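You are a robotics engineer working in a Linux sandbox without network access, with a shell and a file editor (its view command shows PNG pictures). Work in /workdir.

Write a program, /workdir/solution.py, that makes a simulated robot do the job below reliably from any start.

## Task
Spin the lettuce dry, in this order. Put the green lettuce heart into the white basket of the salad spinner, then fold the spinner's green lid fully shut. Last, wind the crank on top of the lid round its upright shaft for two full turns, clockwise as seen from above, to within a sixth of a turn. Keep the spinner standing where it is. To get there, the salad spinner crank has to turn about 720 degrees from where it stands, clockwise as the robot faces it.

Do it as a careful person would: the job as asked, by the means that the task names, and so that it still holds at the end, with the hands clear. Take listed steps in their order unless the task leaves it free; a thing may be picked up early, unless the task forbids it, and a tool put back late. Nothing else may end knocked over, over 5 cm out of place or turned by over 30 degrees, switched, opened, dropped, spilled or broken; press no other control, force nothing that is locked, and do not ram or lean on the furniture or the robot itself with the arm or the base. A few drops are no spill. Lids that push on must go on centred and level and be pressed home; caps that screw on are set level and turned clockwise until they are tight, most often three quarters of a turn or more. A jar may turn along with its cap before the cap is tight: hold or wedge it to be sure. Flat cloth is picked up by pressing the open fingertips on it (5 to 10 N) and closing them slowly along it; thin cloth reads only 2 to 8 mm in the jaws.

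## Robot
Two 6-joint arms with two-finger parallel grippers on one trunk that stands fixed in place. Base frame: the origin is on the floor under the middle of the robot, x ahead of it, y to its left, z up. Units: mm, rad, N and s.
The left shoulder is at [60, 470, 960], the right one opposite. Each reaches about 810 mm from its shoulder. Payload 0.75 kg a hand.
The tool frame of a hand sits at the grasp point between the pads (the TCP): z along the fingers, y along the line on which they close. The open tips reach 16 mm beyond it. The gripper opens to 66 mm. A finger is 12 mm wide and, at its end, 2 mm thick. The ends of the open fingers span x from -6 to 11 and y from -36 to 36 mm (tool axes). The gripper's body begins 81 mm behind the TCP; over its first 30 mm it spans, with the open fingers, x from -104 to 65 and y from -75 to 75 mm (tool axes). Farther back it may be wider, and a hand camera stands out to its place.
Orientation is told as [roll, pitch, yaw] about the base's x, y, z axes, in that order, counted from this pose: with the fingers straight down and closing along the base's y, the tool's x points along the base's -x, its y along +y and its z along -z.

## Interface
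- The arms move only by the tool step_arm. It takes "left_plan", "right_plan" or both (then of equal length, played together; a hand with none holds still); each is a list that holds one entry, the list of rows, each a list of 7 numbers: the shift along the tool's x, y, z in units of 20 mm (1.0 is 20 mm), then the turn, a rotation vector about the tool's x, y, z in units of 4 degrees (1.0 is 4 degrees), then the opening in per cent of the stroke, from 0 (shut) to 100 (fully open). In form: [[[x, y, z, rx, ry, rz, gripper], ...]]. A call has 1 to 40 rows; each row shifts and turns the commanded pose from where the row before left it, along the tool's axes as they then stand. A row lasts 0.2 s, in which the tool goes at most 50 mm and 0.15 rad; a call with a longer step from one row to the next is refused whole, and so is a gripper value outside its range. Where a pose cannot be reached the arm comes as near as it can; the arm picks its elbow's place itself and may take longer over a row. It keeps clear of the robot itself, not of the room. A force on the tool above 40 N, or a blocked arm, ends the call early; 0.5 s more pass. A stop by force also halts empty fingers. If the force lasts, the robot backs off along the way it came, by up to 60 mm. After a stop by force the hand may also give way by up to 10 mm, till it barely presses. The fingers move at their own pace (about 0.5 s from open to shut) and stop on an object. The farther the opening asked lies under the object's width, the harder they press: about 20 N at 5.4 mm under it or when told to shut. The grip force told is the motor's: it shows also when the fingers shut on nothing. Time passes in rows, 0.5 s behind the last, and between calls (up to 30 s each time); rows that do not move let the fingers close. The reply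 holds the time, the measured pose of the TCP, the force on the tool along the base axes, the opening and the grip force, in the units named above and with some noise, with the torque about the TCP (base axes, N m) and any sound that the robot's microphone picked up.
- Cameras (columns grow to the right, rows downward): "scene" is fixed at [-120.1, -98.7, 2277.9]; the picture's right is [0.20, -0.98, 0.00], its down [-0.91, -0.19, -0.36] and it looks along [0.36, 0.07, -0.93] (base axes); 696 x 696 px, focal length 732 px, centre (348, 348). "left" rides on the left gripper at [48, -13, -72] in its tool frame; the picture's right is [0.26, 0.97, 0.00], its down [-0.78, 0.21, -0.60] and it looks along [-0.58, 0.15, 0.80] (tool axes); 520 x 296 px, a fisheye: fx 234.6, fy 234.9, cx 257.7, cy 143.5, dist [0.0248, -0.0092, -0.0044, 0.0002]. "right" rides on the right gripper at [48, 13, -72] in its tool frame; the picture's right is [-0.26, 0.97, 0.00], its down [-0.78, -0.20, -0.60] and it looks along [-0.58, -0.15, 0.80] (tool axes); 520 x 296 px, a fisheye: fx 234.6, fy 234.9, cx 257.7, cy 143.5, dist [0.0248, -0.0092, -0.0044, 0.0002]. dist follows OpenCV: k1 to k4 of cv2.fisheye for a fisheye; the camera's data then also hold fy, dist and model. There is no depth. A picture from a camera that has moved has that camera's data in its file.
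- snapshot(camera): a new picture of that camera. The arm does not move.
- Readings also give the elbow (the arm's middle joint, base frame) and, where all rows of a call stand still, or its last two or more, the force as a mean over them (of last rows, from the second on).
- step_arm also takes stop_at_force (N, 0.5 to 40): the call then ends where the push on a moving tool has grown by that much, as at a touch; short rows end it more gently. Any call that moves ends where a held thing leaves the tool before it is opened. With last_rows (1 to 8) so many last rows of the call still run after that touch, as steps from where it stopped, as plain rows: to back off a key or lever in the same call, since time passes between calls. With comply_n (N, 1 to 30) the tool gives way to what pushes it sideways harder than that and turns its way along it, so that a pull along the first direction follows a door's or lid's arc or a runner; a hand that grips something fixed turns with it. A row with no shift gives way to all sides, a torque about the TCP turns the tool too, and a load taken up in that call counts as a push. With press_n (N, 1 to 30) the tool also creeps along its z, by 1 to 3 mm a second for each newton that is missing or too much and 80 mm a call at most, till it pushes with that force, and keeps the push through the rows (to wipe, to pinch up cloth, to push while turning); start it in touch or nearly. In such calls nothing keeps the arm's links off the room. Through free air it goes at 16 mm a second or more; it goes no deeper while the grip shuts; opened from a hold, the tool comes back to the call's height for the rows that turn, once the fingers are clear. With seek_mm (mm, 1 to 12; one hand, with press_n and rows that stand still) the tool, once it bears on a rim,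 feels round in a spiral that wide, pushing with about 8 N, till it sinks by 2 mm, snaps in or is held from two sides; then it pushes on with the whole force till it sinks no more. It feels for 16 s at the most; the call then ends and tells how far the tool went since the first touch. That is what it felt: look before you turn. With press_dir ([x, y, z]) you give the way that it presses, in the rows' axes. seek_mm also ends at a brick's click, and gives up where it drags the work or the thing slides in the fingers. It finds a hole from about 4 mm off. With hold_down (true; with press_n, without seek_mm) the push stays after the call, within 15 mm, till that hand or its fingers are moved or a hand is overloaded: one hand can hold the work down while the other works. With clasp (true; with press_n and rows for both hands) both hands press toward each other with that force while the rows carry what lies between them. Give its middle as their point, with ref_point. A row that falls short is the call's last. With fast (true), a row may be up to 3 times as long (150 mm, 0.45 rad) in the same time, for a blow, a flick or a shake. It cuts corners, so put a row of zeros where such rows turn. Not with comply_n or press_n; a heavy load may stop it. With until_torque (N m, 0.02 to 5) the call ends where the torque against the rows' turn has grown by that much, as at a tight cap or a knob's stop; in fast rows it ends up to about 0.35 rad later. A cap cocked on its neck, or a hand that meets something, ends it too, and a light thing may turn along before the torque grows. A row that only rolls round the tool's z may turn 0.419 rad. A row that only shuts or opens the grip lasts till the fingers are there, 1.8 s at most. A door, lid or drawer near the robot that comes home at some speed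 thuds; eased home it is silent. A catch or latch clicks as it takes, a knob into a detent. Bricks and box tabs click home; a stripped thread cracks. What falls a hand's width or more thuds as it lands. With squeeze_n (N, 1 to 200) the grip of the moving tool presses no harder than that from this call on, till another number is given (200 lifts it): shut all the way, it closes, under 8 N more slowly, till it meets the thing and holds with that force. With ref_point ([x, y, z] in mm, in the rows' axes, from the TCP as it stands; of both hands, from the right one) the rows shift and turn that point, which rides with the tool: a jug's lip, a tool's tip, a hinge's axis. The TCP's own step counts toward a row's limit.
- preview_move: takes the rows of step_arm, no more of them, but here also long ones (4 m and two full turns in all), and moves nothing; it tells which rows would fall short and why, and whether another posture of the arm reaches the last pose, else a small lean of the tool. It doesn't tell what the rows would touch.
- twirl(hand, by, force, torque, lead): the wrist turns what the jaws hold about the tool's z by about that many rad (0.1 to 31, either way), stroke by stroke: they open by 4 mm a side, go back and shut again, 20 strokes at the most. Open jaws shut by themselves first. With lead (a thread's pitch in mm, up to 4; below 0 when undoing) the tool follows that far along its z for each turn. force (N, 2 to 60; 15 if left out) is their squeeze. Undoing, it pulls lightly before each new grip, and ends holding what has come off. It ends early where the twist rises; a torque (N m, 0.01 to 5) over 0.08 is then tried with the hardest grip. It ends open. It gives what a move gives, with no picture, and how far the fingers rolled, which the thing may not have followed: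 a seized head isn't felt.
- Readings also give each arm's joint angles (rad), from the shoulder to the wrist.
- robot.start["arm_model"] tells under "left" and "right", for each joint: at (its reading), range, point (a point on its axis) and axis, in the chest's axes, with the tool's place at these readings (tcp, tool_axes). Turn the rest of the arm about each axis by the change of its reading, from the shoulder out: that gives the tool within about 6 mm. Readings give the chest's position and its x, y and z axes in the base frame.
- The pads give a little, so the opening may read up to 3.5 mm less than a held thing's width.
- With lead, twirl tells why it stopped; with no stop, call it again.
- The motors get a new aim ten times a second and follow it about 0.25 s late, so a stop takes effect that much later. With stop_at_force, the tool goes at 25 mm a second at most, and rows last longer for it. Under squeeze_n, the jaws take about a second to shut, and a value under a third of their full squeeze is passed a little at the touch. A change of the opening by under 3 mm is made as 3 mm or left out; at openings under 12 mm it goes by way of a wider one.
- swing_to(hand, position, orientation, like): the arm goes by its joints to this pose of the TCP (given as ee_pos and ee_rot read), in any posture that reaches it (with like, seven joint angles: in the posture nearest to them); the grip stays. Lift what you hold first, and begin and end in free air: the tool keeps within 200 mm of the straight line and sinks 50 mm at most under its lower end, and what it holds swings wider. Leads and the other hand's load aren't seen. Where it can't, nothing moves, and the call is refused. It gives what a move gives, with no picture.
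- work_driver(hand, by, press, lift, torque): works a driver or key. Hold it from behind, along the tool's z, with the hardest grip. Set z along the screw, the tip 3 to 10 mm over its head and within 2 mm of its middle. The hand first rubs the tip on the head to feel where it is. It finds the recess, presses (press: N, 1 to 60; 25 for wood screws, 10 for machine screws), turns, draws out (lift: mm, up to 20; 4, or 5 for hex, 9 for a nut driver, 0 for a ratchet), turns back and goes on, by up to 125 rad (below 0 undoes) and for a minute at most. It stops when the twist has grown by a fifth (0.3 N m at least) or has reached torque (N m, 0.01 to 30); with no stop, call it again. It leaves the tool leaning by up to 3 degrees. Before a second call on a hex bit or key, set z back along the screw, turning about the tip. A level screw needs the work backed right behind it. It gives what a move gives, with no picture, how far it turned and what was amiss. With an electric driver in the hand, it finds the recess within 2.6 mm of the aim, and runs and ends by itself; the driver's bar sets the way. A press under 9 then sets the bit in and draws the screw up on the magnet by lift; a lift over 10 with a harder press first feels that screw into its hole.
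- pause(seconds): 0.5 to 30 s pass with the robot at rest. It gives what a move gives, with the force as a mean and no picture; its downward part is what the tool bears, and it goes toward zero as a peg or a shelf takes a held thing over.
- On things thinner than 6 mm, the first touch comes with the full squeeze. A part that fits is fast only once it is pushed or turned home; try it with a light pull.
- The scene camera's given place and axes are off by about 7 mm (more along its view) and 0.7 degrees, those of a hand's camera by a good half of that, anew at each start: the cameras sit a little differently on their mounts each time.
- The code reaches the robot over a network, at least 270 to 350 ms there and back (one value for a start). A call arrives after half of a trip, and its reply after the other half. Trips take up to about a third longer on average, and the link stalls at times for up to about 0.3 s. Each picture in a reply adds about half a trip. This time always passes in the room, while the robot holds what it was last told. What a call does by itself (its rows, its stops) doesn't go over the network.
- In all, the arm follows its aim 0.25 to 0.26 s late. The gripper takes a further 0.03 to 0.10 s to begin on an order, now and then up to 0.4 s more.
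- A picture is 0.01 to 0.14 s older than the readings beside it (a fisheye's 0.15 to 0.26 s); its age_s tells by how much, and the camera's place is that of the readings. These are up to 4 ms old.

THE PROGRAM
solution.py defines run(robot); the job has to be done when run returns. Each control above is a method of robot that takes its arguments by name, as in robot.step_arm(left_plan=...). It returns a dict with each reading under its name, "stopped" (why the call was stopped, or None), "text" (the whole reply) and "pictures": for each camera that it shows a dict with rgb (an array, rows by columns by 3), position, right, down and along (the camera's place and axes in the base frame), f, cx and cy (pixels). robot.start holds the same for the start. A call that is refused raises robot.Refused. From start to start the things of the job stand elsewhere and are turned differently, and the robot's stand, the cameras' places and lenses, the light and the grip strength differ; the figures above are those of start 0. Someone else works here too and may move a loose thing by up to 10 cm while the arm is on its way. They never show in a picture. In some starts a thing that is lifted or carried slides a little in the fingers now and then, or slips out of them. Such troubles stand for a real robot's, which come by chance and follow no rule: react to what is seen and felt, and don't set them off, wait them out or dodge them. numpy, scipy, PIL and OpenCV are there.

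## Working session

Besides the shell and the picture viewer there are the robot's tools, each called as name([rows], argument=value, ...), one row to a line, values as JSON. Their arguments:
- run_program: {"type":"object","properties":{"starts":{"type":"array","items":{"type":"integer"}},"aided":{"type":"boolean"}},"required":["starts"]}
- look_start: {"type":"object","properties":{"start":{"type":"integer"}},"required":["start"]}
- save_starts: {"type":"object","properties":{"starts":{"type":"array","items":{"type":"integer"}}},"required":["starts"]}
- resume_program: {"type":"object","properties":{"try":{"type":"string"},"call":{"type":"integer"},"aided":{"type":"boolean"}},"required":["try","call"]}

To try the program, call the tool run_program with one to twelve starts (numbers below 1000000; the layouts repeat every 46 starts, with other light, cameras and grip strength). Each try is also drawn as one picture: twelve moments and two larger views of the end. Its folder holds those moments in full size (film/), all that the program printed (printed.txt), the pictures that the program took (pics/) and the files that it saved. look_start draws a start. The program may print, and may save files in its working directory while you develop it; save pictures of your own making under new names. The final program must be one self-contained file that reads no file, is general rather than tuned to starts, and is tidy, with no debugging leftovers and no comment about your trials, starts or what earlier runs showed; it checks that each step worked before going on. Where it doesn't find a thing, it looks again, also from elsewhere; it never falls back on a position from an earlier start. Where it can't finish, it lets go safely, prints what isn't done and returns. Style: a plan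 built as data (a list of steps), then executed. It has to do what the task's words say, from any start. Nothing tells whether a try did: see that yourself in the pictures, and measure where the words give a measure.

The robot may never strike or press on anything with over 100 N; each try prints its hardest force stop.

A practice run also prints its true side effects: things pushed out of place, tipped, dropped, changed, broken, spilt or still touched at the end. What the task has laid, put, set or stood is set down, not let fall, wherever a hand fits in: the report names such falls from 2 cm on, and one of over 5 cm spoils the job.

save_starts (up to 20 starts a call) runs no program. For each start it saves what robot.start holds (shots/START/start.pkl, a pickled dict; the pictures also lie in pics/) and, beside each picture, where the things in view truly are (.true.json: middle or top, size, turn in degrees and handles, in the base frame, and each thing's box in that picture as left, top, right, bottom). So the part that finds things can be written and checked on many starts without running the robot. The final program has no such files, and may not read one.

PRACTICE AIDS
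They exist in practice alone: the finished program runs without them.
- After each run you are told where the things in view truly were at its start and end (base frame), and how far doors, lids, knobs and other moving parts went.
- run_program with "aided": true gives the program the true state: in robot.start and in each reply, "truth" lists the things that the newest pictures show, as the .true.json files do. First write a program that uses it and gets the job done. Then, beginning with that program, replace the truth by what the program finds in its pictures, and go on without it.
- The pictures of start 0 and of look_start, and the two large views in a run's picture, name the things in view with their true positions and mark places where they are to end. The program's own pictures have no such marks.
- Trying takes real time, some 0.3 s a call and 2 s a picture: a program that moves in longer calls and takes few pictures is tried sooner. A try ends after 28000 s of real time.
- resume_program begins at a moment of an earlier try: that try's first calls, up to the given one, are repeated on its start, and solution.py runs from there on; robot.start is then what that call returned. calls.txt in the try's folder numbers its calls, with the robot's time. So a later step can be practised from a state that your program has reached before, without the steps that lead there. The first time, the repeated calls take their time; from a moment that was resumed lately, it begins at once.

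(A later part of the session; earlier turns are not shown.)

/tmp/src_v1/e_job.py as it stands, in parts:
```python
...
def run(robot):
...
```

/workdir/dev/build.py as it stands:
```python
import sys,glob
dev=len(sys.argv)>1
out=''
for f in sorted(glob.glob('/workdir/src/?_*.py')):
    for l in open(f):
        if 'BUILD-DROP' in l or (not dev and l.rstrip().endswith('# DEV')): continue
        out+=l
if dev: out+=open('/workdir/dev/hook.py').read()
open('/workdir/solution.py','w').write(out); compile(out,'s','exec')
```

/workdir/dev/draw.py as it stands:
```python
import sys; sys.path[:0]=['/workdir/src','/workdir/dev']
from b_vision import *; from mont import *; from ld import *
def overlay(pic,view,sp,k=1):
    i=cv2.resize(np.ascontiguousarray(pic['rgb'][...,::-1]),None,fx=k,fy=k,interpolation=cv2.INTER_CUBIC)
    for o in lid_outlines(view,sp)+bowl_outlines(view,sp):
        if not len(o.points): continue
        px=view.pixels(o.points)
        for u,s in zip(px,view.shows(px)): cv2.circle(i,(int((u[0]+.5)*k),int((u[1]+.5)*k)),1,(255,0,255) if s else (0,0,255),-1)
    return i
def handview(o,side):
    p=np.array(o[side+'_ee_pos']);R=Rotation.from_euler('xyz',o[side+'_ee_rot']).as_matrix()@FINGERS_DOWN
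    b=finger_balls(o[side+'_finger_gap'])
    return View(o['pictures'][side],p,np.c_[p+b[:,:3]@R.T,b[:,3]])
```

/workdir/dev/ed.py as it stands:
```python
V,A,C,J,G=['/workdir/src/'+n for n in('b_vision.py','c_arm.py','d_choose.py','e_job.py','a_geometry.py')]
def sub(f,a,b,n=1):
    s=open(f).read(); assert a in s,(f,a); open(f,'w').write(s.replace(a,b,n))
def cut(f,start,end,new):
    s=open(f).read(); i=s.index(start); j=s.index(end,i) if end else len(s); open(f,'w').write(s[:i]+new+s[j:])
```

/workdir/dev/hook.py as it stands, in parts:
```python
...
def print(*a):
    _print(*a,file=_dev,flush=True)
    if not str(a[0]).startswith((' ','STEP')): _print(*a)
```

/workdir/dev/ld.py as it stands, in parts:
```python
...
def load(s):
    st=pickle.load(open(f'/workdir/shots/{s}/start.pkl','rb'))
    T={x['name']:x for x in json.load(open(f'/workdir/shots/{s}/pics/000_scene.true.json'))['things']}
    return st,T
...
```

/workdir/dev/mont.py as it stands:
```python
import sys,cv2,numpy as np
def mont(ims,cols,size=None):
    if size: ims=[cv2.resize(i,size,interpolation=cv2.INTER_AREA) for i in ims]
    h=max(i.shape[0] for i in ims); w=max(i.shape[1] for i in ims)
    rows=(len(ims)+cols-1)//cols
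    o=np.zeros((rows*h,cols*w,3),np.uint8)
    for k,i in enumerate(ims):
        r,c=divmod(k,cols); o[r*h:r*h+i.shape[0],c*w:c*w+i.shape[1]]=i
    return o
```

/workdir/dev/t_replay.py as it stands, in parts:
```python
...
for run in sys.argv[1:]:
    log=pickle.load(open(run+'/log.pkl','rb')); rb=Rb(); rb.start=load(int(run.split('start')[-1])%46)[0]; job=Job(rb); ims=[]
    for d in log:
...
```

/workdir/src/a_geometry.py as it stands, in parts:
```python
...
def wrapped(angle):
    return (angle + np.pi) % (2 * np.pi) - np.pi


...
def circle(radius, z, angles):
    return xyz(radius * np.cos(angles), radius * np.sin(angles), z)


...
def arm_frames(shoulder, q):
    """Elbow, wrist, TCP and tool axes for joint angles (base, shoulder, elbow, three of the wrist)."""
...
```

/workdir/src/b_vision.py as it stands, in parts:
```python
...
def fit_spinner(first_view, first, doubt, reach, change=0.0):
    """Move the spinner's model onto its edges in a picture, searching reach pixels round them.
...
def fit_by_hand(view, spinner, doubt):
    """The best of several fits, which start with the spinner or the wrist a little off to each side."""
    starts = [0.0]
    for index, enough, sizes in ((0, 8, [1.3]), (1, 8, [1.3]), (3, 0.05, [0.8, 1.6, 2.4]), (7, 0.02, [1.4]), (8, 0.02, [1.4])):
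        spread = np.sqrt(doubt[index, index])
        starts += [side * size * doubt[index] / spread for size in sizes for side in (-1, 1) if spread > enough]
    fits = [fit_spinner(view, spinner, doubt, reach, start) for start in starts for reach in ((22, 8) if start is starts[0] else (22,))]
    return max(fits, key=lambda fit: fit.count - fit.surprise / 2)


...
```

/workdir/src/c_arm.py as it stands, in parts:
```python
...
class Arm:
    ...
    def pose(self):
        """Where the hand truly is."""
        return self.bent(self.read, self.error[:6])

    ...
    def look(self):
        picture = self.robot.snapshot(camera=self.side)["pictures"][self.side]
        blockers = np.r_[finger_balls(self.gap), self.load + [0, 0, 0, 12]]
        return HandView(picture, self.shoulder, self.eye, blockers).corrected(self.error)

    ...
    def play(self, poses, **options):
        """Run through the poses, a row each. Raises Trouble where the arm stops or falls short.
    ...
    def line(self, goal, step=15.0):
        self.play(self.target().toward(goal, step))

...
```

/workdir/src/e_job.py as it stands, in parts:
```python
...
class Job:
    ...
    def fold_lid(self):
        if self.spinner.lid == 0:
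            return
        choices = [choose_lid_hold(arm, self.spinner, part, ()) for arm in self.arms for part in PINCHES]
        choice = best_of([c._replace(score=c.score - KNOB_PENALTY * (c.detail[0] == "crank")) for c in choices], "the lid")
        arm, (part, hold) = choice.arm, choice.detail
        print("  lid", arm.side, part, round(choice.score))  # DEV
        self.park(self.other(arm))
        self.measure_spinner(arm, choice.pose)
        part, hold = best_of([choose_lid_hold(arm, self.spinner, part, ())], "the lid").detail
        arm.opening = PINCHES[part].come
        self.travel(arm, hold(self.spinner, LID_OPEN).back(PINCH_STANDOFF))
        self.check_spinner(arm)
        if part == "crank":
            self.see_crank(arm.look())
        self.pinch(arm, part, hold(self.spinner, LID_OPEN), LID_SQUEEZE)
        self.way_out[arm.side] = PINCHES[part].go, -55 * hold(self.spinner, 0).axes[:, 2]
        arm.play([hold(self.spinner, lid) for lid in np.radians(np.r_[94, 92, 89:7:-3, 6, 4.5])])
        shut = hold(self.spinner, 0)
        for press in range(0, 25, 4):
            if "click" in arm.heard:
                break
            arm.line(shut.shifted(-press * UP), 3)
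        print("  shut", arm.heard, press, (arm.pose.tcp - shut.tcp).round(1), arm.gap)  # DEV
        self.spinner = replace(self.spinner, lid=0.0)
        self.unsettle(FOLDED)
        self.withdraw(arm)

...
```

View /tmp/log.png

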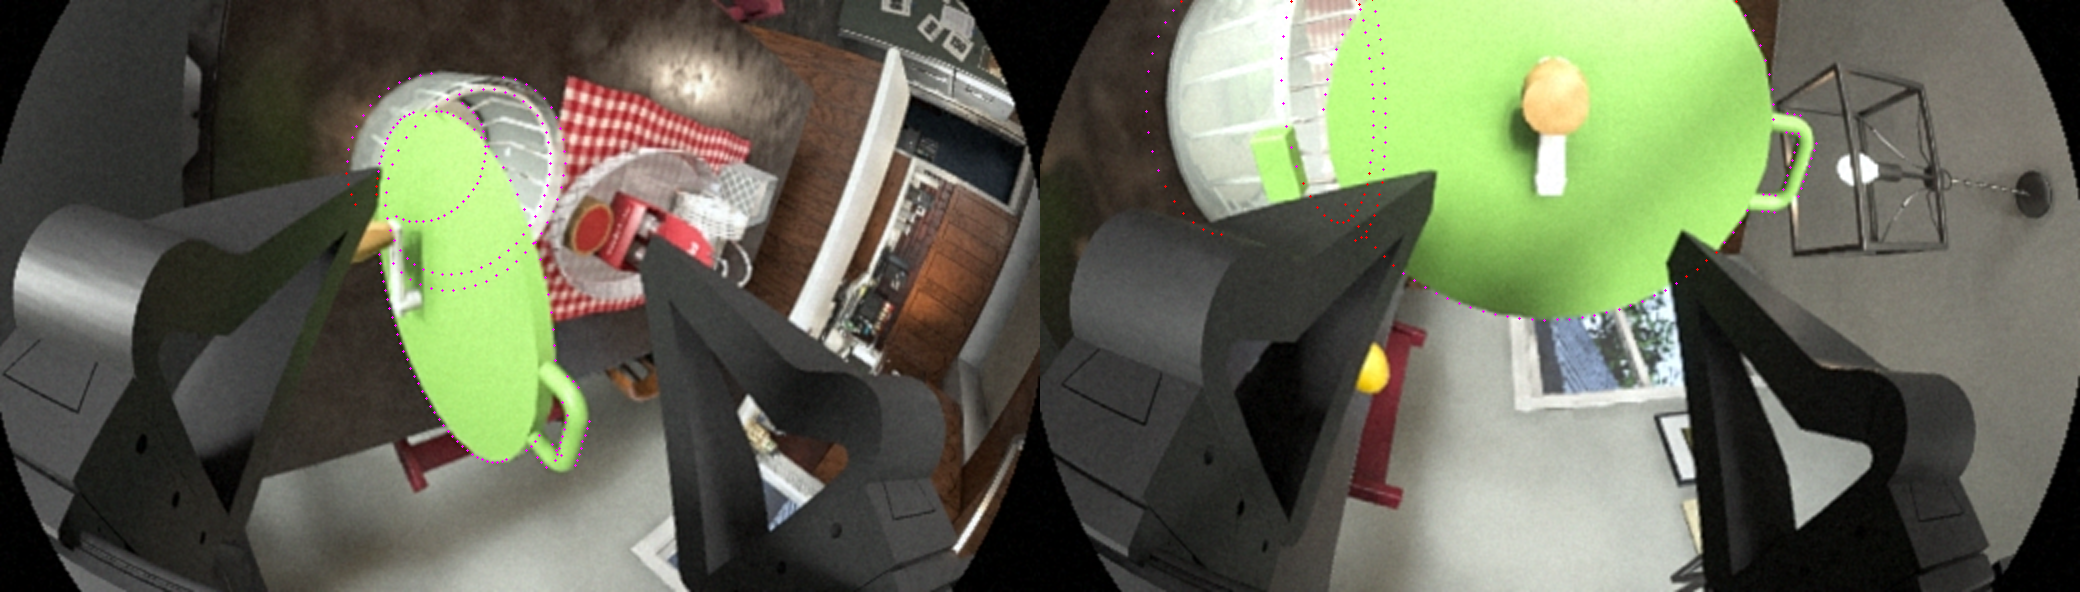

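```bash
cd /workdir && python3 - <<'E'
import sys; sys.path.insert(0,'dev')
from ed import *
sub(J,'''        arm.play([hold(self.spinner, lid) for lid in np.radians(np.r_[94, 92, 89:7:-3, 6, 4.5])])
''','''        for lids in np.array_split(np.radians(np.r_[94, 92, 89:7:-3, 6, 4.5]), 5):
            arm.play([hold(self.spinner, lid) for lid in lids])
            print("  fold", np.degrees(lids[-1]).round(), (arm.pose.tcp - hold(self.spinner, lids[-1]).tcp).round(1), arm.gap)  # DEV
            arm.look()  # DEV
            arm.trim = np.clip(arm.trim + 0.7 * (hold(self.spinner, lids[-1]).tcp - arm.pose.tcp), -25, 25)
''')
sub(V,'''    fits = [fit_spinner(view, spinner, doubt, reach, start) for start in starts for reach in ((22, 8) if start is starts[0] else (22,))]
''','''    fits = [fit_spinner(view, spinner, doubt, 8)] + [fit_spinner(view, spinner, doubt, 22, start) for start in starts]
''')
E
python3 dev/build.py dev
```

```text
(no output)
```

run_program(starts=[4,3,6,1], aided=true)

```text
start 4: the program ran to its end; ended at 302 s after 154 calls; force stops 0; side effects: none; picture: runs/011_start4/film.png
truly, at the start (base frame, mm): lettuce heart middle [404.0, -215.0, 766.0]; salad spinner middle [450.0, 59.0, 806.0], turned 100.0 degrees; salad spinner lid middle [329.0, 38.0, 1001.0], turned to 95.0 degrees (shut 0.0, open 95.0); salad spinner crank middle [281.0, 68.0, 996.0], turned to 0.0 degrees (shut 0.0, open 360.0)
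truly, at the end (base frame, mm): salad spinner middle [446.0, 59.0, 806.0], turned 96.0 degrees; salad spinner lid middle [456.0, 60.0, 870.0], turned to -0.0 degrees (shut 0.0, open 95.0); salad spinner crank middle [450.0, 97.0, 912.0], turned to -720.0 degrees (shut 0.0, open 360.0)
truly, parts that move: salad spinner lid turns from 0 (shut) to 95 (open) degrees: 95 at the start, -0 to 95 on the way, -0 at the end; salad spinner crank turns from 0 (shut) to 360 (open) degrees: 0 at the start, -720 to 4.4 on the way, -720 at the end; salad spinner basket turns from 0 (shut) to 360 (open) degrees: 0.1 at the start, -2160 to 13.3 on the way, -2160 at the end
Done: the lettuce is in the basket, the lid is shut and the crank has made two turns.

start 3: the program ran to its end; ended at 236 s after 133 calls; force stops 1, the hardest at 40 N; side effects: none; picture: runs/011_start3/film.png
truly, at the start (base frame, mm): lettuce heart middle [721.0, -149.0, 766.0]; salad spinner middle [477.0, -5.0, 806.0], turned 56.0 degrees; salad spinner lid middle [375.0, 64.0, 1001.0], turned to 95.0 degrees (shut 0.0, open 95.0); salad spinner crank middle [362.0, 119.0, 996.0], turned to 0.0 degrees (shut 0.0, open 360.0)
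truly, at the end (base frame, mm): salad spinner middle [485.0, -10.0, 806.0], turned 49.0 degrees; salad spinner lid middle [493.0, -16.0, 870.0], turned to -0.0 degrees (shut 0.0, open 95.0); salad spinner crank middle [508.0, 19.0, 912.0], turned to -703.9 degrees (shut 0.0, open 360.0)
truly, parts that move: salad spinner lid turns from 0 (shut) to 95 (open) degrees: 95 at the start, -0 to 95 on the way, -0 at the end; salad spinner crank turns from 0 (shut) to 360 (open) degrees: 0 at the start, -703.9 to 0.2 on the way, -703.9 at the end; salad spinner basket turns from 0 (shut) to 360 (open) degrees: 0.1 at the start, -2111.7 to 0.7 on the way, -2111.7 at the end
Done: the lettuce is in the basket, the lid is shut and the crank has made two turns.

start 6: the program ran to its end; ended at 300 s after 155 calls; force stops 2, the hardest at 40 N; side effects: none; picture: runs/011_start6/film.png
truly, at the start (base frame, mm): lettuce heart middle [404.0, -215.0, 766.0]; salad spinner middle [439.0, 46.0, 806.0], turned 101.0 degrees; salad spinner lid middle [318.0, 23.0, 1001.0], turned to 95.0 degrees (shut 0.0, open 95.0); salad spinner crank middle [270.0, 53.0, 996.0], turned to 0.0 degrees (shut 0.0, open 360.0)
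truly, at the end (base frame, mm): salad spinner middle [436.0, 46.0, 806.0], turned 99.0 degrees; salad spinner lid middle [446.0, 48.0, 870.0], turned to -0.0 degrees (shut 0.0, open 95.0); salad spinner crank middle [443.0, 85.0, 912.0], turned to -727.9 degrees (shut 0.0, open 360.0)
truly, parts that move: salad spinner lid turns from 0 (shut) to 95 (open) degrees: 95 at the start, -0 to 95 on the way, -0 at the end; salad spinner crank turns from 0 (shut) to 360 (open) degrees: 0 at the start, -727.9 to 9.8 on the way, -727.9 at the end; salad spinner basket turns from 0 (shut) to 360 (open) degrees: 0.1 at the start, -2183.6 to 29.5 on the way, -2183.6 at the end
fold the lid shut: left arm: stopped in row 6 (left hand): the held thing left the tool; the commanded pose is now the measured one
Done: the lettuce is in the basket, the lid is shut and the crank has made two turns.

start 1: the program ran to its end; ended at 293 s after 151 calls; force stops 0; side effects: none; picture: runs/011_start1/film.png
truly, at the start (base frame, mm): lettuce heart middle [454.0, -215.0, 766.0]; salad spinner middle [561.0, 77.0, 806.0], turned -2.0 degrees; salad spinner lid middle [566.0, 200.0, 1001.0], turned to 95.0 degrees (shut 0.0, open 95.0); salad spinner crank middle [606.0, 241.0, 996.0], turned to 0.0 degrees (shut 0.0, open 360.0)
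truly, at the end (base frame, mm): lettuce heart middle [575.0, 84.0, 774.0]; salad spinner middle [556.0, 83.0, 806.0], turned 1.0 degrees; salad spinner lid middle [557.0, 73.0, 870.0], turned to -0.0 degrees (shut 0.0, open 95.0); salad spinner crank middle [595.0, 75.0, 912.0], turned to -722.0 degrees (shut 0.0, open 360.0)
truly, parts that move: salad spinner lid turns from 0 (shut) to 95 (open) degrees: 95 at the start, -0 to 95 on the way, -0 at the end; salad spinner crank turns from 0 (shut) to 360 (open) degrees: 0 at the start, -722 to 18.2 on the way, -722 at the end; salad spinner basket turns from 0 (shut) to 360 (open) degrees: 0.1 at the start, -2166.1 to 54.5 on the way, -2166.1 at the end
Done: the lettuce is in the basket, the lid is shut and the crank has made two turns.
```

```bash
cd /workdir && for s in 4 6 1 3; do echo == $s; sed -n '1,/STEP wind/p' runs/011_start$s/dev.txt | cut -c1-190; done
```

```text
== 4
STEP find the spinner
STEP find the lettuce
STEP share out the work between the hands
  seen left [13.  -7.8 -0. ] -0.3 [  0.6    0.73 134.  ] 3 dq [ 0.1 -0.6 -0.1  3.1  0.5 -0.3] [ 1.  -0.7 -0.7]
  seen left [-2.8  2.4  0.1] -0.0 [  0.91   0.49 138.  ] 2 dq [ 0.1 -0.6 -0.6  3.3  0.7 -0. ] [ 4.4 -2.1  0.5]
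  seen left [-0.1  0.5  0. ] -0.0 [  0.82   0.56 148.  ] 3 dq [ 0.2 -0.1 -0.9  3.2  0.6  0.1] [ 5.1 -1.8 -2.5]
  room 10 right left
  seen right [-0.9 -4.3  0. ] -0.0 [  0.87   0.93 145.  ] 5 dq [ 0.1  0.9 -0.1  1.1 -2.4  3.5] [-2.4  0.7  2. ]
  seen right [ 0.7 -2.6  0.5] 0.2 [  0.86   0.77 142.  ] 4 dq [-0.3  0.7 -0.9  0.8 -1.4  3.3] [-1.6 -0.2  6.6]
  seen right [-0.3 -0.4 -0.3] -0.1 [  0.66   0.73 130.  ] 1 dq [-0.2  0.5 -0.8  0.7 -1.1  3.6] [-2.3 -0.8  7.7]
STEP pick up the lettuce
  lettuce [ 414. -211.  768.] -164.0 [76. 45.] 25
  lettuce [ 415. -212.  768.] -166.0 [78. 47.] 1
  lettuce [ 416. -212.  768.] -165.0 [77. 47.] 1
STEP pass the lettuce to the hand that fits into the basket
  held [ 5.5 -2.4  7.1]
  held [ 1.3  1.  -1.5]
STEP set the lettuce down in the basket
  seen left [-2.   0.7 -0.1] 0.2 [ 0.4   0.78 39.  ] 3 dq [-0.4 -0.5 -0.8  3.2  0.6 -0.8] [ 1.7 -4.2 -0.8]
STEP fold the lid shut
  lid left crank 17
  seen left [ 0.6  0.4 -0.1] -0.1 [  0.81   0.45 112.  ] 4 dq [-0.6 -0.2 -0.6  3.   0.5 -0.4] [ 3.  -3.2 -3.6]
  seen left [-0.7 -0.5  1.1] 0.0 [ 0.88  0.3  77.  ] 4 dq [-0.8  0.1 -0.6  2.9  0.4 -0.5] [ 3.1 -3.5 -5.6]
  wound 0.0 0.95
  fold 77.0 [-2.2 -1.2  0.2] 23.6
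      lid 77.9 3.2 [450.0, 59.0, 806.0] 100.0 0
  fold 56.0 [ 0.7 -1.3 -0.2] 23.6
      lid 55.2 4.4 [450.0, 59.0, 806.0] 100.0 0
  fold 38.0 [-3.3  1.9  6.4] 23.6
      lid 40.2 -1.2 [447.0, 58.0, 806.0] 97.0 0
  fold 20.0 [0.3 0.8 4.9] 23.6
      lid 21.0 -1.3 [447.0, 58.0, 806.0] 97.0 0
  fold 4.0 [1.8 0.3 3.1] 23.6
      lag 6.0 crank -1.0 h 68.0 [447.0, 58.0, 806.0] 97.0 est 100.0
  ! 74 ['heard: click']
  shut click 4 [1.7 0.3 2.8] 23.6
STEP wind the crank two turns clockwise
== 6
STEP find the spinner
STEP find the lettuce
STEP share out the work between the hands
  seen left [ 5.2 -0.8  0. ] 0.1 [  0.65   0.78 146.  ] 1 dq [-0.3 -0.2 -0.   0.8  0.1  1.4] [ 0.3 -0.4  0.1]
  seen left [-0.1  1.3  0.4] -0.4 [  0.87   0.72 152.  ] 2 dq [-0.  -0.5 -0.2  0.8  1.1  2.2] [-1.9  0.7  1.1]
  seen left [-0.4 -0.6 -0.2] 0.0 [  0.79   0.8  164.  ] 0 dq [-0.  -0.5 -0.3  0.7  1.1  2.3] [-1.9  0.1  0.9]
  room 7 right left
  seen right [2.9 0.2 0.1] 0.4 [  0.86   0.91 158.  ] 2 dq [ 0.2  0.2  0.   2.  -1.5  2.5] [-0.5  0.8  1.2]
  seen right [1.1 0.3 0.1] 0.2 [  0.8    0.78 141.  ] 2 dq [-0.3  0.1 -0.   2.2 -0.8  1.9] [-2.8  0.7  2.9]
  seen right [-0.4 -1.  -0.4] -0.0 [  0.92   0.79 149.  ] 1 dq [-0.5  0.2 -0.4  2.2 -0.5  1.9] [-1.5  2.3  3.9]
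STEP pick up the lettuce
  lettuce [ 409. -211.  768.] -164.0 [77. 47.] 19
  lettuce [ 412. -211.  768.] -165.0 [77. 47.] 2
STEP pass the lettuce to the hand that fits into the basket
  held [ 0.1 -3.5  7.7]
  held [ 1.5  0.9 -1.1]
STEP set the lettuce down in the basket
  seen left [ 0.5  0.6 -0.3] -0.0 [ 0.15  0.86 40.  ] 1 dq [ 0.1 -0.5 -0.3  0.7  1.   2. ] [-2.5  0.8  2.1]
STEP fold the lid shut
  lid left crank 17
  seen left [-0.2  1.1  0.1] 0.0 [  0.81   0.76 141.  ] 1 dq [ 0.3 -0.4 -0.2  0.5  1.   2.2] [-2.8  0.1  1.7]
  seen left [-0.3 -0.7  0.5] 0.0 [ 0.98  0.38 61.  ] 2 dq [ 0.3 -0.2 -0.1  0.4  0.9  2.2] [-3.   0.1  0.8]
  wound 0.0 1.25
  fold 77.0 [-1.5 -0.9  0.2] 22.9
      lid 77.7 0.5 [439.0, 46.0, 806.0] 100.0 0
  fold 56.0 [ 0.9 -0.4 -0.5] 22.7
      lid 55.1 2.4 [439.0, 45.0, 806.0] 100.0 0
  fold 38.0 [-0.8  3.  10.1] 18.7
      lid 40.1 -2.3 [437.0, 46.0, 806.0] 99.0 0
  ! 68 ['stopped in row 6 (left hand): the held thing left the tool; the commanded pose is now the measured one']
fold the lid shut: left arm: stopped in row 6 (left hand): the held thing left the tool; the commanded pose is now the measured one
  ! 69 ['heard: click']
STEP find the spinner
STEP find the lettuce
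STEP share out the work between the hands
STEP pick up the lettuce
STEP pass the lettuce to the hand that fits into the basket
STEP set the lettuce down in the basket
STEP fold the lid shut
STEP wind the crank two turns clockwise
== 1
STEP find the spinner
STEP find the lettuce
STEP share out the work between the hands
  seen left [ 0.5 11.5  0.1] 0.1 [  0.82   0.75 145.  ] 2 dq [-0.8  0.1 -0.1 -0.2 -1.5  2. ] [-0.2 -0.6  1.4]
  seen left [ 0.4 -0.6 -0.4] -0.6 [  0.77   0.47 134.  ] 4 dq [-0.2  0.1  0.4 -0.  -1.5  3.6] [-1.6 -3.3  0.6]
  seen left [-1.1 -0.1 -0.1] -0.1 [  0.85   0.83 194.  ] 2 dq [-0.  -0.2  0.5 -0.  -1.5  3.9] [-1.3 -3.5  2. ]
  room -12 right left
  seen right [-0.4 -0.8  0.1] -0.1 [  0.93   0.74 171.  ] 0 dq [ 0.1  0.3  0.1  0.3 -0.4  0.2] [-0.3  0.3  0.8]
  seen right [ 0.8  0.6 -0.1] 0.1 [  0.79   0.36 109.  ] 1 dq [-0.2  0.2 -0.1  0.8  0.2 -0.6] [-1.5  1.3  2.2]
  seen right [-0.3 -0.5 -0.1] -0.0 [  0.87   0.51 134.  ] 0 dq [-0.3  0.1 -0.2  1.   0.2 -0.7] [-1.3  1.9  2.1]
STEP pick up the lettuce
  lettuce [ 452. -216.  768.] -164.0 [75. 44.] 8
  lettuce [ 452. -215.  768.] -164.0 [74. 45.] 1
STEP pass the lettuce to the hand that fits into the basket
  held [-2.5 -3.1  0.3]
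  held [-0.7 -0.9  0.4]
STEP set the lettuce down in the basket
  seen left [ 0.5 -0.3 -0.2] -0.1 [ 0.4   0.84 50.  ] 1 dq [-0.1 -0.2  0.5 -0.1 -1.3  3.9] [-1.4 -3.2  2.5]
STEP fold the lid shut
  lid left crank 14
  seen left [ 0.5 -0.5 -0.1] -0.0 [  0.88   0.31 119.  ] 3 dq [ 0.1 -0.1  0.  -0.5 -1.3  4.1] [-1.5 -2.8  3.3]
  seen left [-0.3  0.2  0.1] 0.0 [ 0.89  0.   51.  ] 0 dq [-0.  -0.   0.  -0.5 -1.3  4.1] [-1.2 -2.8  3.1]
  wound 0.0 0.59
  fold 77.0 [  3.5   3.4 -11.2] 23.6
      lid 76.5 16.2 [561.0, 78.0, 806.0] -2.0 0
  fold 56.0 [  2.1   0.7 -10.8] 23.6
      lid 51.6 18.2 [561.0, 78.0, 806.0] -2.0 0
  fold 38.0 [-0.5  3.1 -0.7] 23.6
      lid 35.2 5.5 [558.0, 81.0, 806.0] 1.0 0
  fold 20.0 [2.2 2.  9.7] 22.8
      lid 20.9 -3.6 [557.0, 81.0, 806.0] 1.0 0
  fold 4.0 [1.5 0.8 8.2] 22.8
      lag 30.0 crank -3.6 h 72.0 [557.0, 82.0, 807.0] 2.0 est -2.0
  ! 72 ['heard: click']
  shut click 4 [3.4 3.4 6.6] 22.8
STEP wind the crank two turns clockwise
== 3
STEP find the spinner
STEP find the lettuce
STEP share out the work between the hands
  room 19 right right
  seen right [-2.5  2.1 -0. ] -0.4 [  0.76   0.88 183.  ] 2 dq [ 0.2  0.1  0.2 -2.2  1.  -2.4] [ 0.1 -0.3 -0.2]
  seen right [-2.8 -2.   0.2] 0.0 [  0.83   0.57 125.  ] 2 dq [ 0.1 -0.4  0.1 -2.3  2.  -2.9] [-1.5  0.4  2.5]
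  seen right [-1.6  1.   0. ] -0.2 [  0.91   0.81 161.  ] 1 dq [ 0.1 -0.2 -0.1 -2.2  2.1 -2.7] [-1.2  2.3  1.1]
STEP pick up the lettuce
  lettuce [ 716. -162.  768.] -140.0 [102.  50.] 31
  lettuce [ 715. -164.  768.] -143.0 [101.  52.] 2
  lettuce [ 715. -165.  768.] -145.0 [97. 51.] 1
  ! 16 ['stopped in row 5 (right hand): the force on the tool passed its limit at 40 N (the readings are from after the stop); the commanded pose is now the measured one']
STEP pass the lettuce to the hand that fits into the basket
STEP set the lettuce down in the basket
  seen right [-1.  -1.7 -0.2] 0.0 [ 1.  1. 59.] 2 dq [ 0.3 -0.5  0.1 -2.3  2.3 -2.7] [0.7 2.1 0.3]
STEP fold the lid shut
  lid right handle 23
  seen right [ 0.1 -0.2 -0.1] 0.0 [  0.78   0.81 147.  ] 1 dq [ 0.2 -0.5  0.2 -2.2  2.1 -2.8] [0.6 2.  0.3]
  seen right [-0.9 -0.4  0.4] -0.1 [ 0.77  0.   40.  ] 1 dq [ 0.3 -0.3  0.3 -2.2  2.1 -2.7] [ 1.2  2.2 -0.3]
  fold 77.0 [ 5.4  1.7 -2.5] 8.3
      lid 75.1 0.1 [477.0, -5.0, 807.0] 56.0 1
  fold 56.0 [-6.6  4.2  3. ] 7.9
      lid 57.1 0.2 [476.0, -5.0, 806.0] 56.0 0
  fold 38.0 [-1.  -0.2 -1.8] 7.9
      lid 37.4 0.2 [478.0, -6.0, 806.0] 55.0 0
  fold 20.0 [-1.8 -0.6 -2.1] 7.9
      lid 19.1 0.2 [478.0, -7.0, 806.0] 55.0 0
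  fold 4.0 [-1.8  0.2 -1.5] 7.9
      lag 38.0 crank 0.2 h 12.0 [478.0, -7.0, 806.0] 55.0 est 55.0
  ! 52 ['heard: click']
  shut click 4 [-1.5  0.8  2.3] 7.9
STEP wind the crank two turns clockwise
```

```bash
cd /workdir && grep -v truth runs/011_start6/moves.txt | sed -n '/^5[5-9] /,/^7[2] /p' | cut -c1-200; python3 - <<'E'
import sys,pickle; sys.path[:0]=['/workdir/src','/workdir/dev']
from draw import *
ims=[]
for run,lo,hi in(('runs/011_start6',55,68),('runs/011_start4',55,73)):
    L=[d for d in pickle.load(open(run+'/log.pkl','rb')) if lo<=d['n']<=hi and 'left' in d['pictures']]
    for d in (L[-4:] if '6' in run[-1] else L[-5:]):
        i=np.ascontiguousarray(d['pictures']['left']['rgb'][...,::-1]).copy(); cv2.putText(i,run[-1]+' '+str(d['n']),(5,20),0,.6,(0,0,255),2); ims.append(i)
cv2.imwrite('/tmp/log.png',mont(ims,3))
E
```

```text
57 t124.3 left step_arm n4 [222.1  62.3 981.9] miss [ -1.1   0.  -15.4] F[-3.2, -17.0, -8.3] gap 60.1 []
58 t125.5 left step_arm n2 [223.2  62.4 992.7] miss [ 0.   0.2 -4.6] F[-1.9, -11.5, -8.7] gap 60.1 []
59 t127.2 left step_arm n4 [250.9  66.3 994.7] miss [ 0.1 -0.5 -3.5] F[-2.3, -18.1, -7.6] gap 60.1 []
60 t128.5 left step_arm n2 [250.9  66.6 997.7] miss [ 0.1 -0.3 -0.5] F[-1.8, -16.7, -7.7] gap 60.1 []
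61 t131.6 left step_arm n2 [251.4  66.5 999. ] miss [ 0.7 -0.3  0.8] F[-1.6, -13.0, -1.8] gap 23.1 []
62 t133.8 left step_arm n7 [ 290.    73.9 1012.8] miss [-1.5 -0.9  0.2] F[-1.3, -2.0, -6.1] gap 22.9 []
64 t136.6 left step_arm n7 [ 342.6   84.1 1011.6] miss [ 0.9 -0.4 -0.5] F[0.4, -3.2, -6.3] gap 22.7 []
66 t139.7 left step_arm n6 [ 381.4   95.3 1007.3] miss [-0.8  3.  10.1] F[-5.2, 6.0, 0.1] gap 18.7 []
68 t143.1 left step_arm n6 [420.8 104.3 976.9] miss [4.6 5.4 6.7] F[3.4, -4.9, 3.1] gap 0.0 ['stopped in row 6 (left hand): the held thing left the tool; the commanded pose is now the measured one']
69 t144.5 left step_arm n2 [420.4 104.  976.9] miss [-0.4 -0.3  0. ] F[1.2, 0.6, 0.1] gap 49.7 ['heard: click']
70 t146.2 left step_arm n4 [ 420.6  104.2 1023.2] miss [-2.9 -2.1 -8.6] F[-7.2, 8.2, -8.1] gap 49.7 []
71 t147.5 left step_arm n2 [ 423.7  106.4 1032.5] miss [0.2 0.2 0.7] F[-8.7, 9.7, -9.6] gap 49.7 []
72 t148.6 left swing_to n0 [ 423.4  106.5 1031.2] miss [-0.1  0.3 -0.6] F[1.1, -1.8, 5.0] gap 49.7 []
```

View /tmp/log.png

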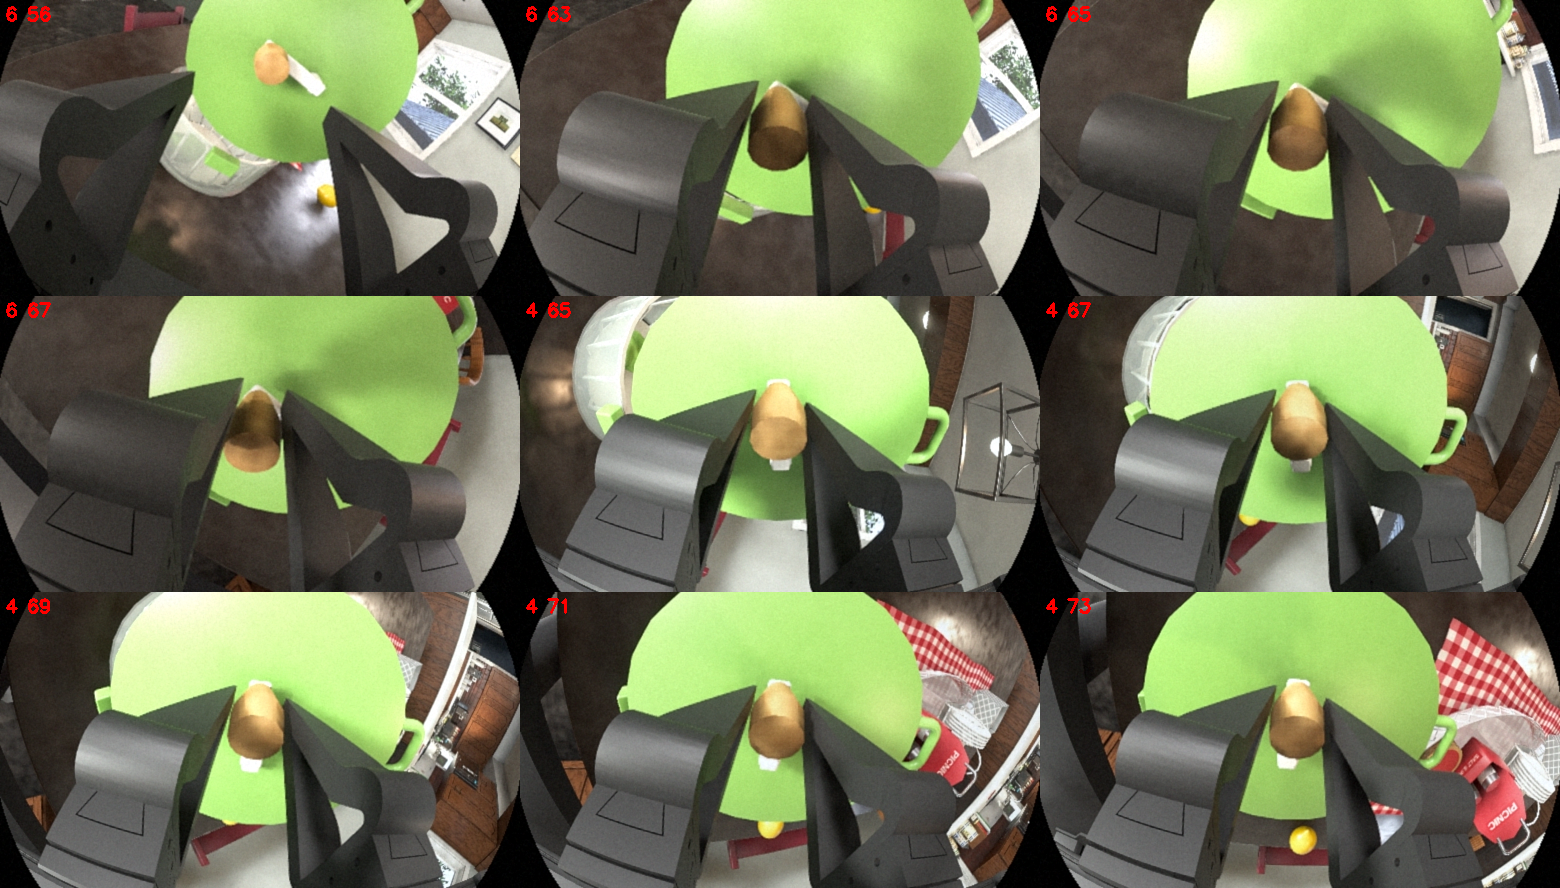

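```bash
cd /workdir && cat > dev/t_sag.py <<'E'
import sys,pickle,glob; sys.path[:0]=['/workdir/src','/workdir/dev']
from a_geometry import *
import matplotlib; matplotlib.use('Agg')
E
python3 -c "import matplotlib" ; cat > dev/t_sag.py <<'E'
import sys,pickle,glob; sys.path[:0]=['/workdir/src','/workdir/dev']
from a_geometry import *
np.set_printoptions(legacy='1.25',suppress=True,linewidth=170,precision=2)
def levers(q):
    def H(q):
        e,w,t,a=arm_frames(np.zeros(3),q); return np.array([e[2],w[2]-e[2],t[2]-w[2],100*a[2,0]])/1000
    return np.array([(H(q+1e-4*e)-H(q))/1e-4 for e in np.eye(6)])
def data(run):
    M=pickle.load(open(run+'/moves.pkl','rb')); out=[]; last={}
    for m in M:
        c=m['cmd']; prev=last.get(m['side']); last[m['side']]=m
        if m['odd'] or prev is None: continue
        out.append(dict(m,err=wrapped(m['read']-c[-1]),moved=wrapped(m['read']-prev['read']),lv=levers(m['read']),lastrow=wrapped(c[-1]-c[max(0,len(c)-4)])))
    return out
if __name__=='__main__':
  for run in sys.argv[1:]:
   for side in('left','right'):
    D=[d for d in data(run) if d['side']==side]
    if len(D)<15: continue
    print(run,side,len(D))
    for j in range(6):
        S=[d for d in D if abs(d['lastrow'][j])>0.03]
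        if len(S)<5: continue
        A=np.array([[np.sign(d['lastrow'][j]),1,*d['lv'][j,[[],[0,1,2],[1,2],[2,3],[2,3],[3]][j]]] for d in S]); b=np.degrees([d['err'][j] for d in S])
        x=np.linalg.lstsq(A,b,rcond=None)[0]; print('  ',j,len(S),x,'rms',b.std().round(2),'->',(A@x-b).std().round(2))
E
python3 dev/t_sag.py runs/011_start*
```

```text
runs/011_start1 left 87
   0 20 [-0.37 -0.07] rms 0.43 -> 0.24
   1 32 [-1.06 -1.46 -3.99 -5.96  0.5 ] rms 1.03 -> 0.42
   2 41 [-0.28 -0.06 -0.56 -2.32] rms 0.68 -> 0.62
   3 19 [-0.07  0.33  0.22 -1.22] rms 0.35 -> 0.35
   4 48 [-0.16  0.17 -1.52 -1.44] rms 0.41 -> 0.37
   5 42 [-0.32 -0.15  3.67] rms 0.36 -> 0.24
runs/011_start3 right 87
   0 17 [-0.38  0.22] rms 0.53 -> 0.38
   1 36 [ -1.35  -6.05  -2.32 -24.46   0.94] rms 1.36 -> 0.66
   2 44 [-0.62  5.19 12.56  9.74] rms 1.16 -> 0.91
   3 18 [-0.01 -0.36 -1.28  3.4 ] rms 0.26 -> 0.22
   4 44 [-0.42 -0.47 -2.91  2.88] rms 0.69 -> 0.47
   5 38 [-0.34  0.29  1.16] rms 0.48 -> 0.35
runs/011_start4 left 88
   0 22 [-0.27 -0.12] rms 0.36 -> 0.25
   1 26 [ -1.27  -2.58  -3.16 -11.79   2.49] rms 1.18 -> 0.4
   2 44 [-0.38  4.72 19.15 -8.57] rms 0.83 -> 0.63
   3 19 [-0.27  0.53 -0.37 -0.82] rms 0.42 -> 0.31
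   4 53 [-0.22  0.7  -4.38 -1.08] rms 0.49 -> 0.41
   5 41 [-0.21 -0.14  2.77] rms 0.32 -> 0.23
runs/011_start4 right 15
   0 5 [-0.12  0.1 ] rms 0.11 -> 0.05
   1 7 [-1.08 -0.41 -4.71 -1.53 -3.04] rms 0.8 -> 0.05
   2 11 [-0.39  0.9   3.35 -2.85] rms 0.35 -> 0.16
   3 5 [-0.34 -0.15  3.51 14.62] rms 0.35 -> 0.01
   4 10 [-0.32  0.2  -1.21  1.68] rms 0.33 -> 0.1
   5 5 [-0.43  0.1   9.87] rms 0.36 -> 0.07
runs/011_start6 left 87
   0 23 [-0.21 -0.04] rms 0.26 -> 0.16
   1 31 [-1.21 -1.15 -3.83 -5.88  0.97] rms 1.22 -> 0.47
   2 41 [-0.47  0.4   1.03  1.38] rms 0.62 -> 0.44
   3 17 [-0.32  0.32 -0.58  2.76] rms 0.46 -> 0.3
   4 46 [-0.29  0.09  0.41 -0.29] rms 0.43 -> 0.31
   5 40 [-0.3  -0.09  3.77] rms 0.35 -> 0.24Traceback (most recent call last):
  File "<string>", line 1, in <module>
    import matplotlib
ModuleNotFoundError: No module named 'matplotlib'
```

```bash
cd /workdir && cat > dev/t_sag2.py <<'E'
from t_sag import *
import cv2
W,H=520,330; ims=[]
cols=[(0,0,255),(0,160,0),(255,0,0),(0,160,255),(200,0,200),(0,0,0)]
for j in range(6):
    im=np.full((H,W,3),255,np.uint8); cv2.line(im,(0,H//2),(W,H//2),(200,200,200)); 
    for k in(-2,-1,1,2): cv2.line(im,(0,H//2+50*k),(W,H//2+50*k),(230,230,230))
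    for r,run in enumerate(sys.argv[1:]):
        for d in data(run):
            mv=d['lastrow'][j]
            if abs(mv)<0.015: continue
            x=-(d['lv'][j,:3]@[1.0,0.8,0.4]) if j else d['read'][0]/5
            x=W/2+x*(400 if j<3 else 2000); y=H/2-50*np.degrees(d['err'][j])
            cv2.circle(im,(int(x),int(y)),3,cols[r%6],-1 if mv>0 else 1)
    cv2.putText(im,str(j),(5,20),0,.7,(0,0,0),2); ims.append(im)
from mont import mont
cv2.imwrite('/tmp/log.png',mont(ims,3))
E
python3 dev/t_sag2.py runs/011_start*
```

```text
(no output)
```

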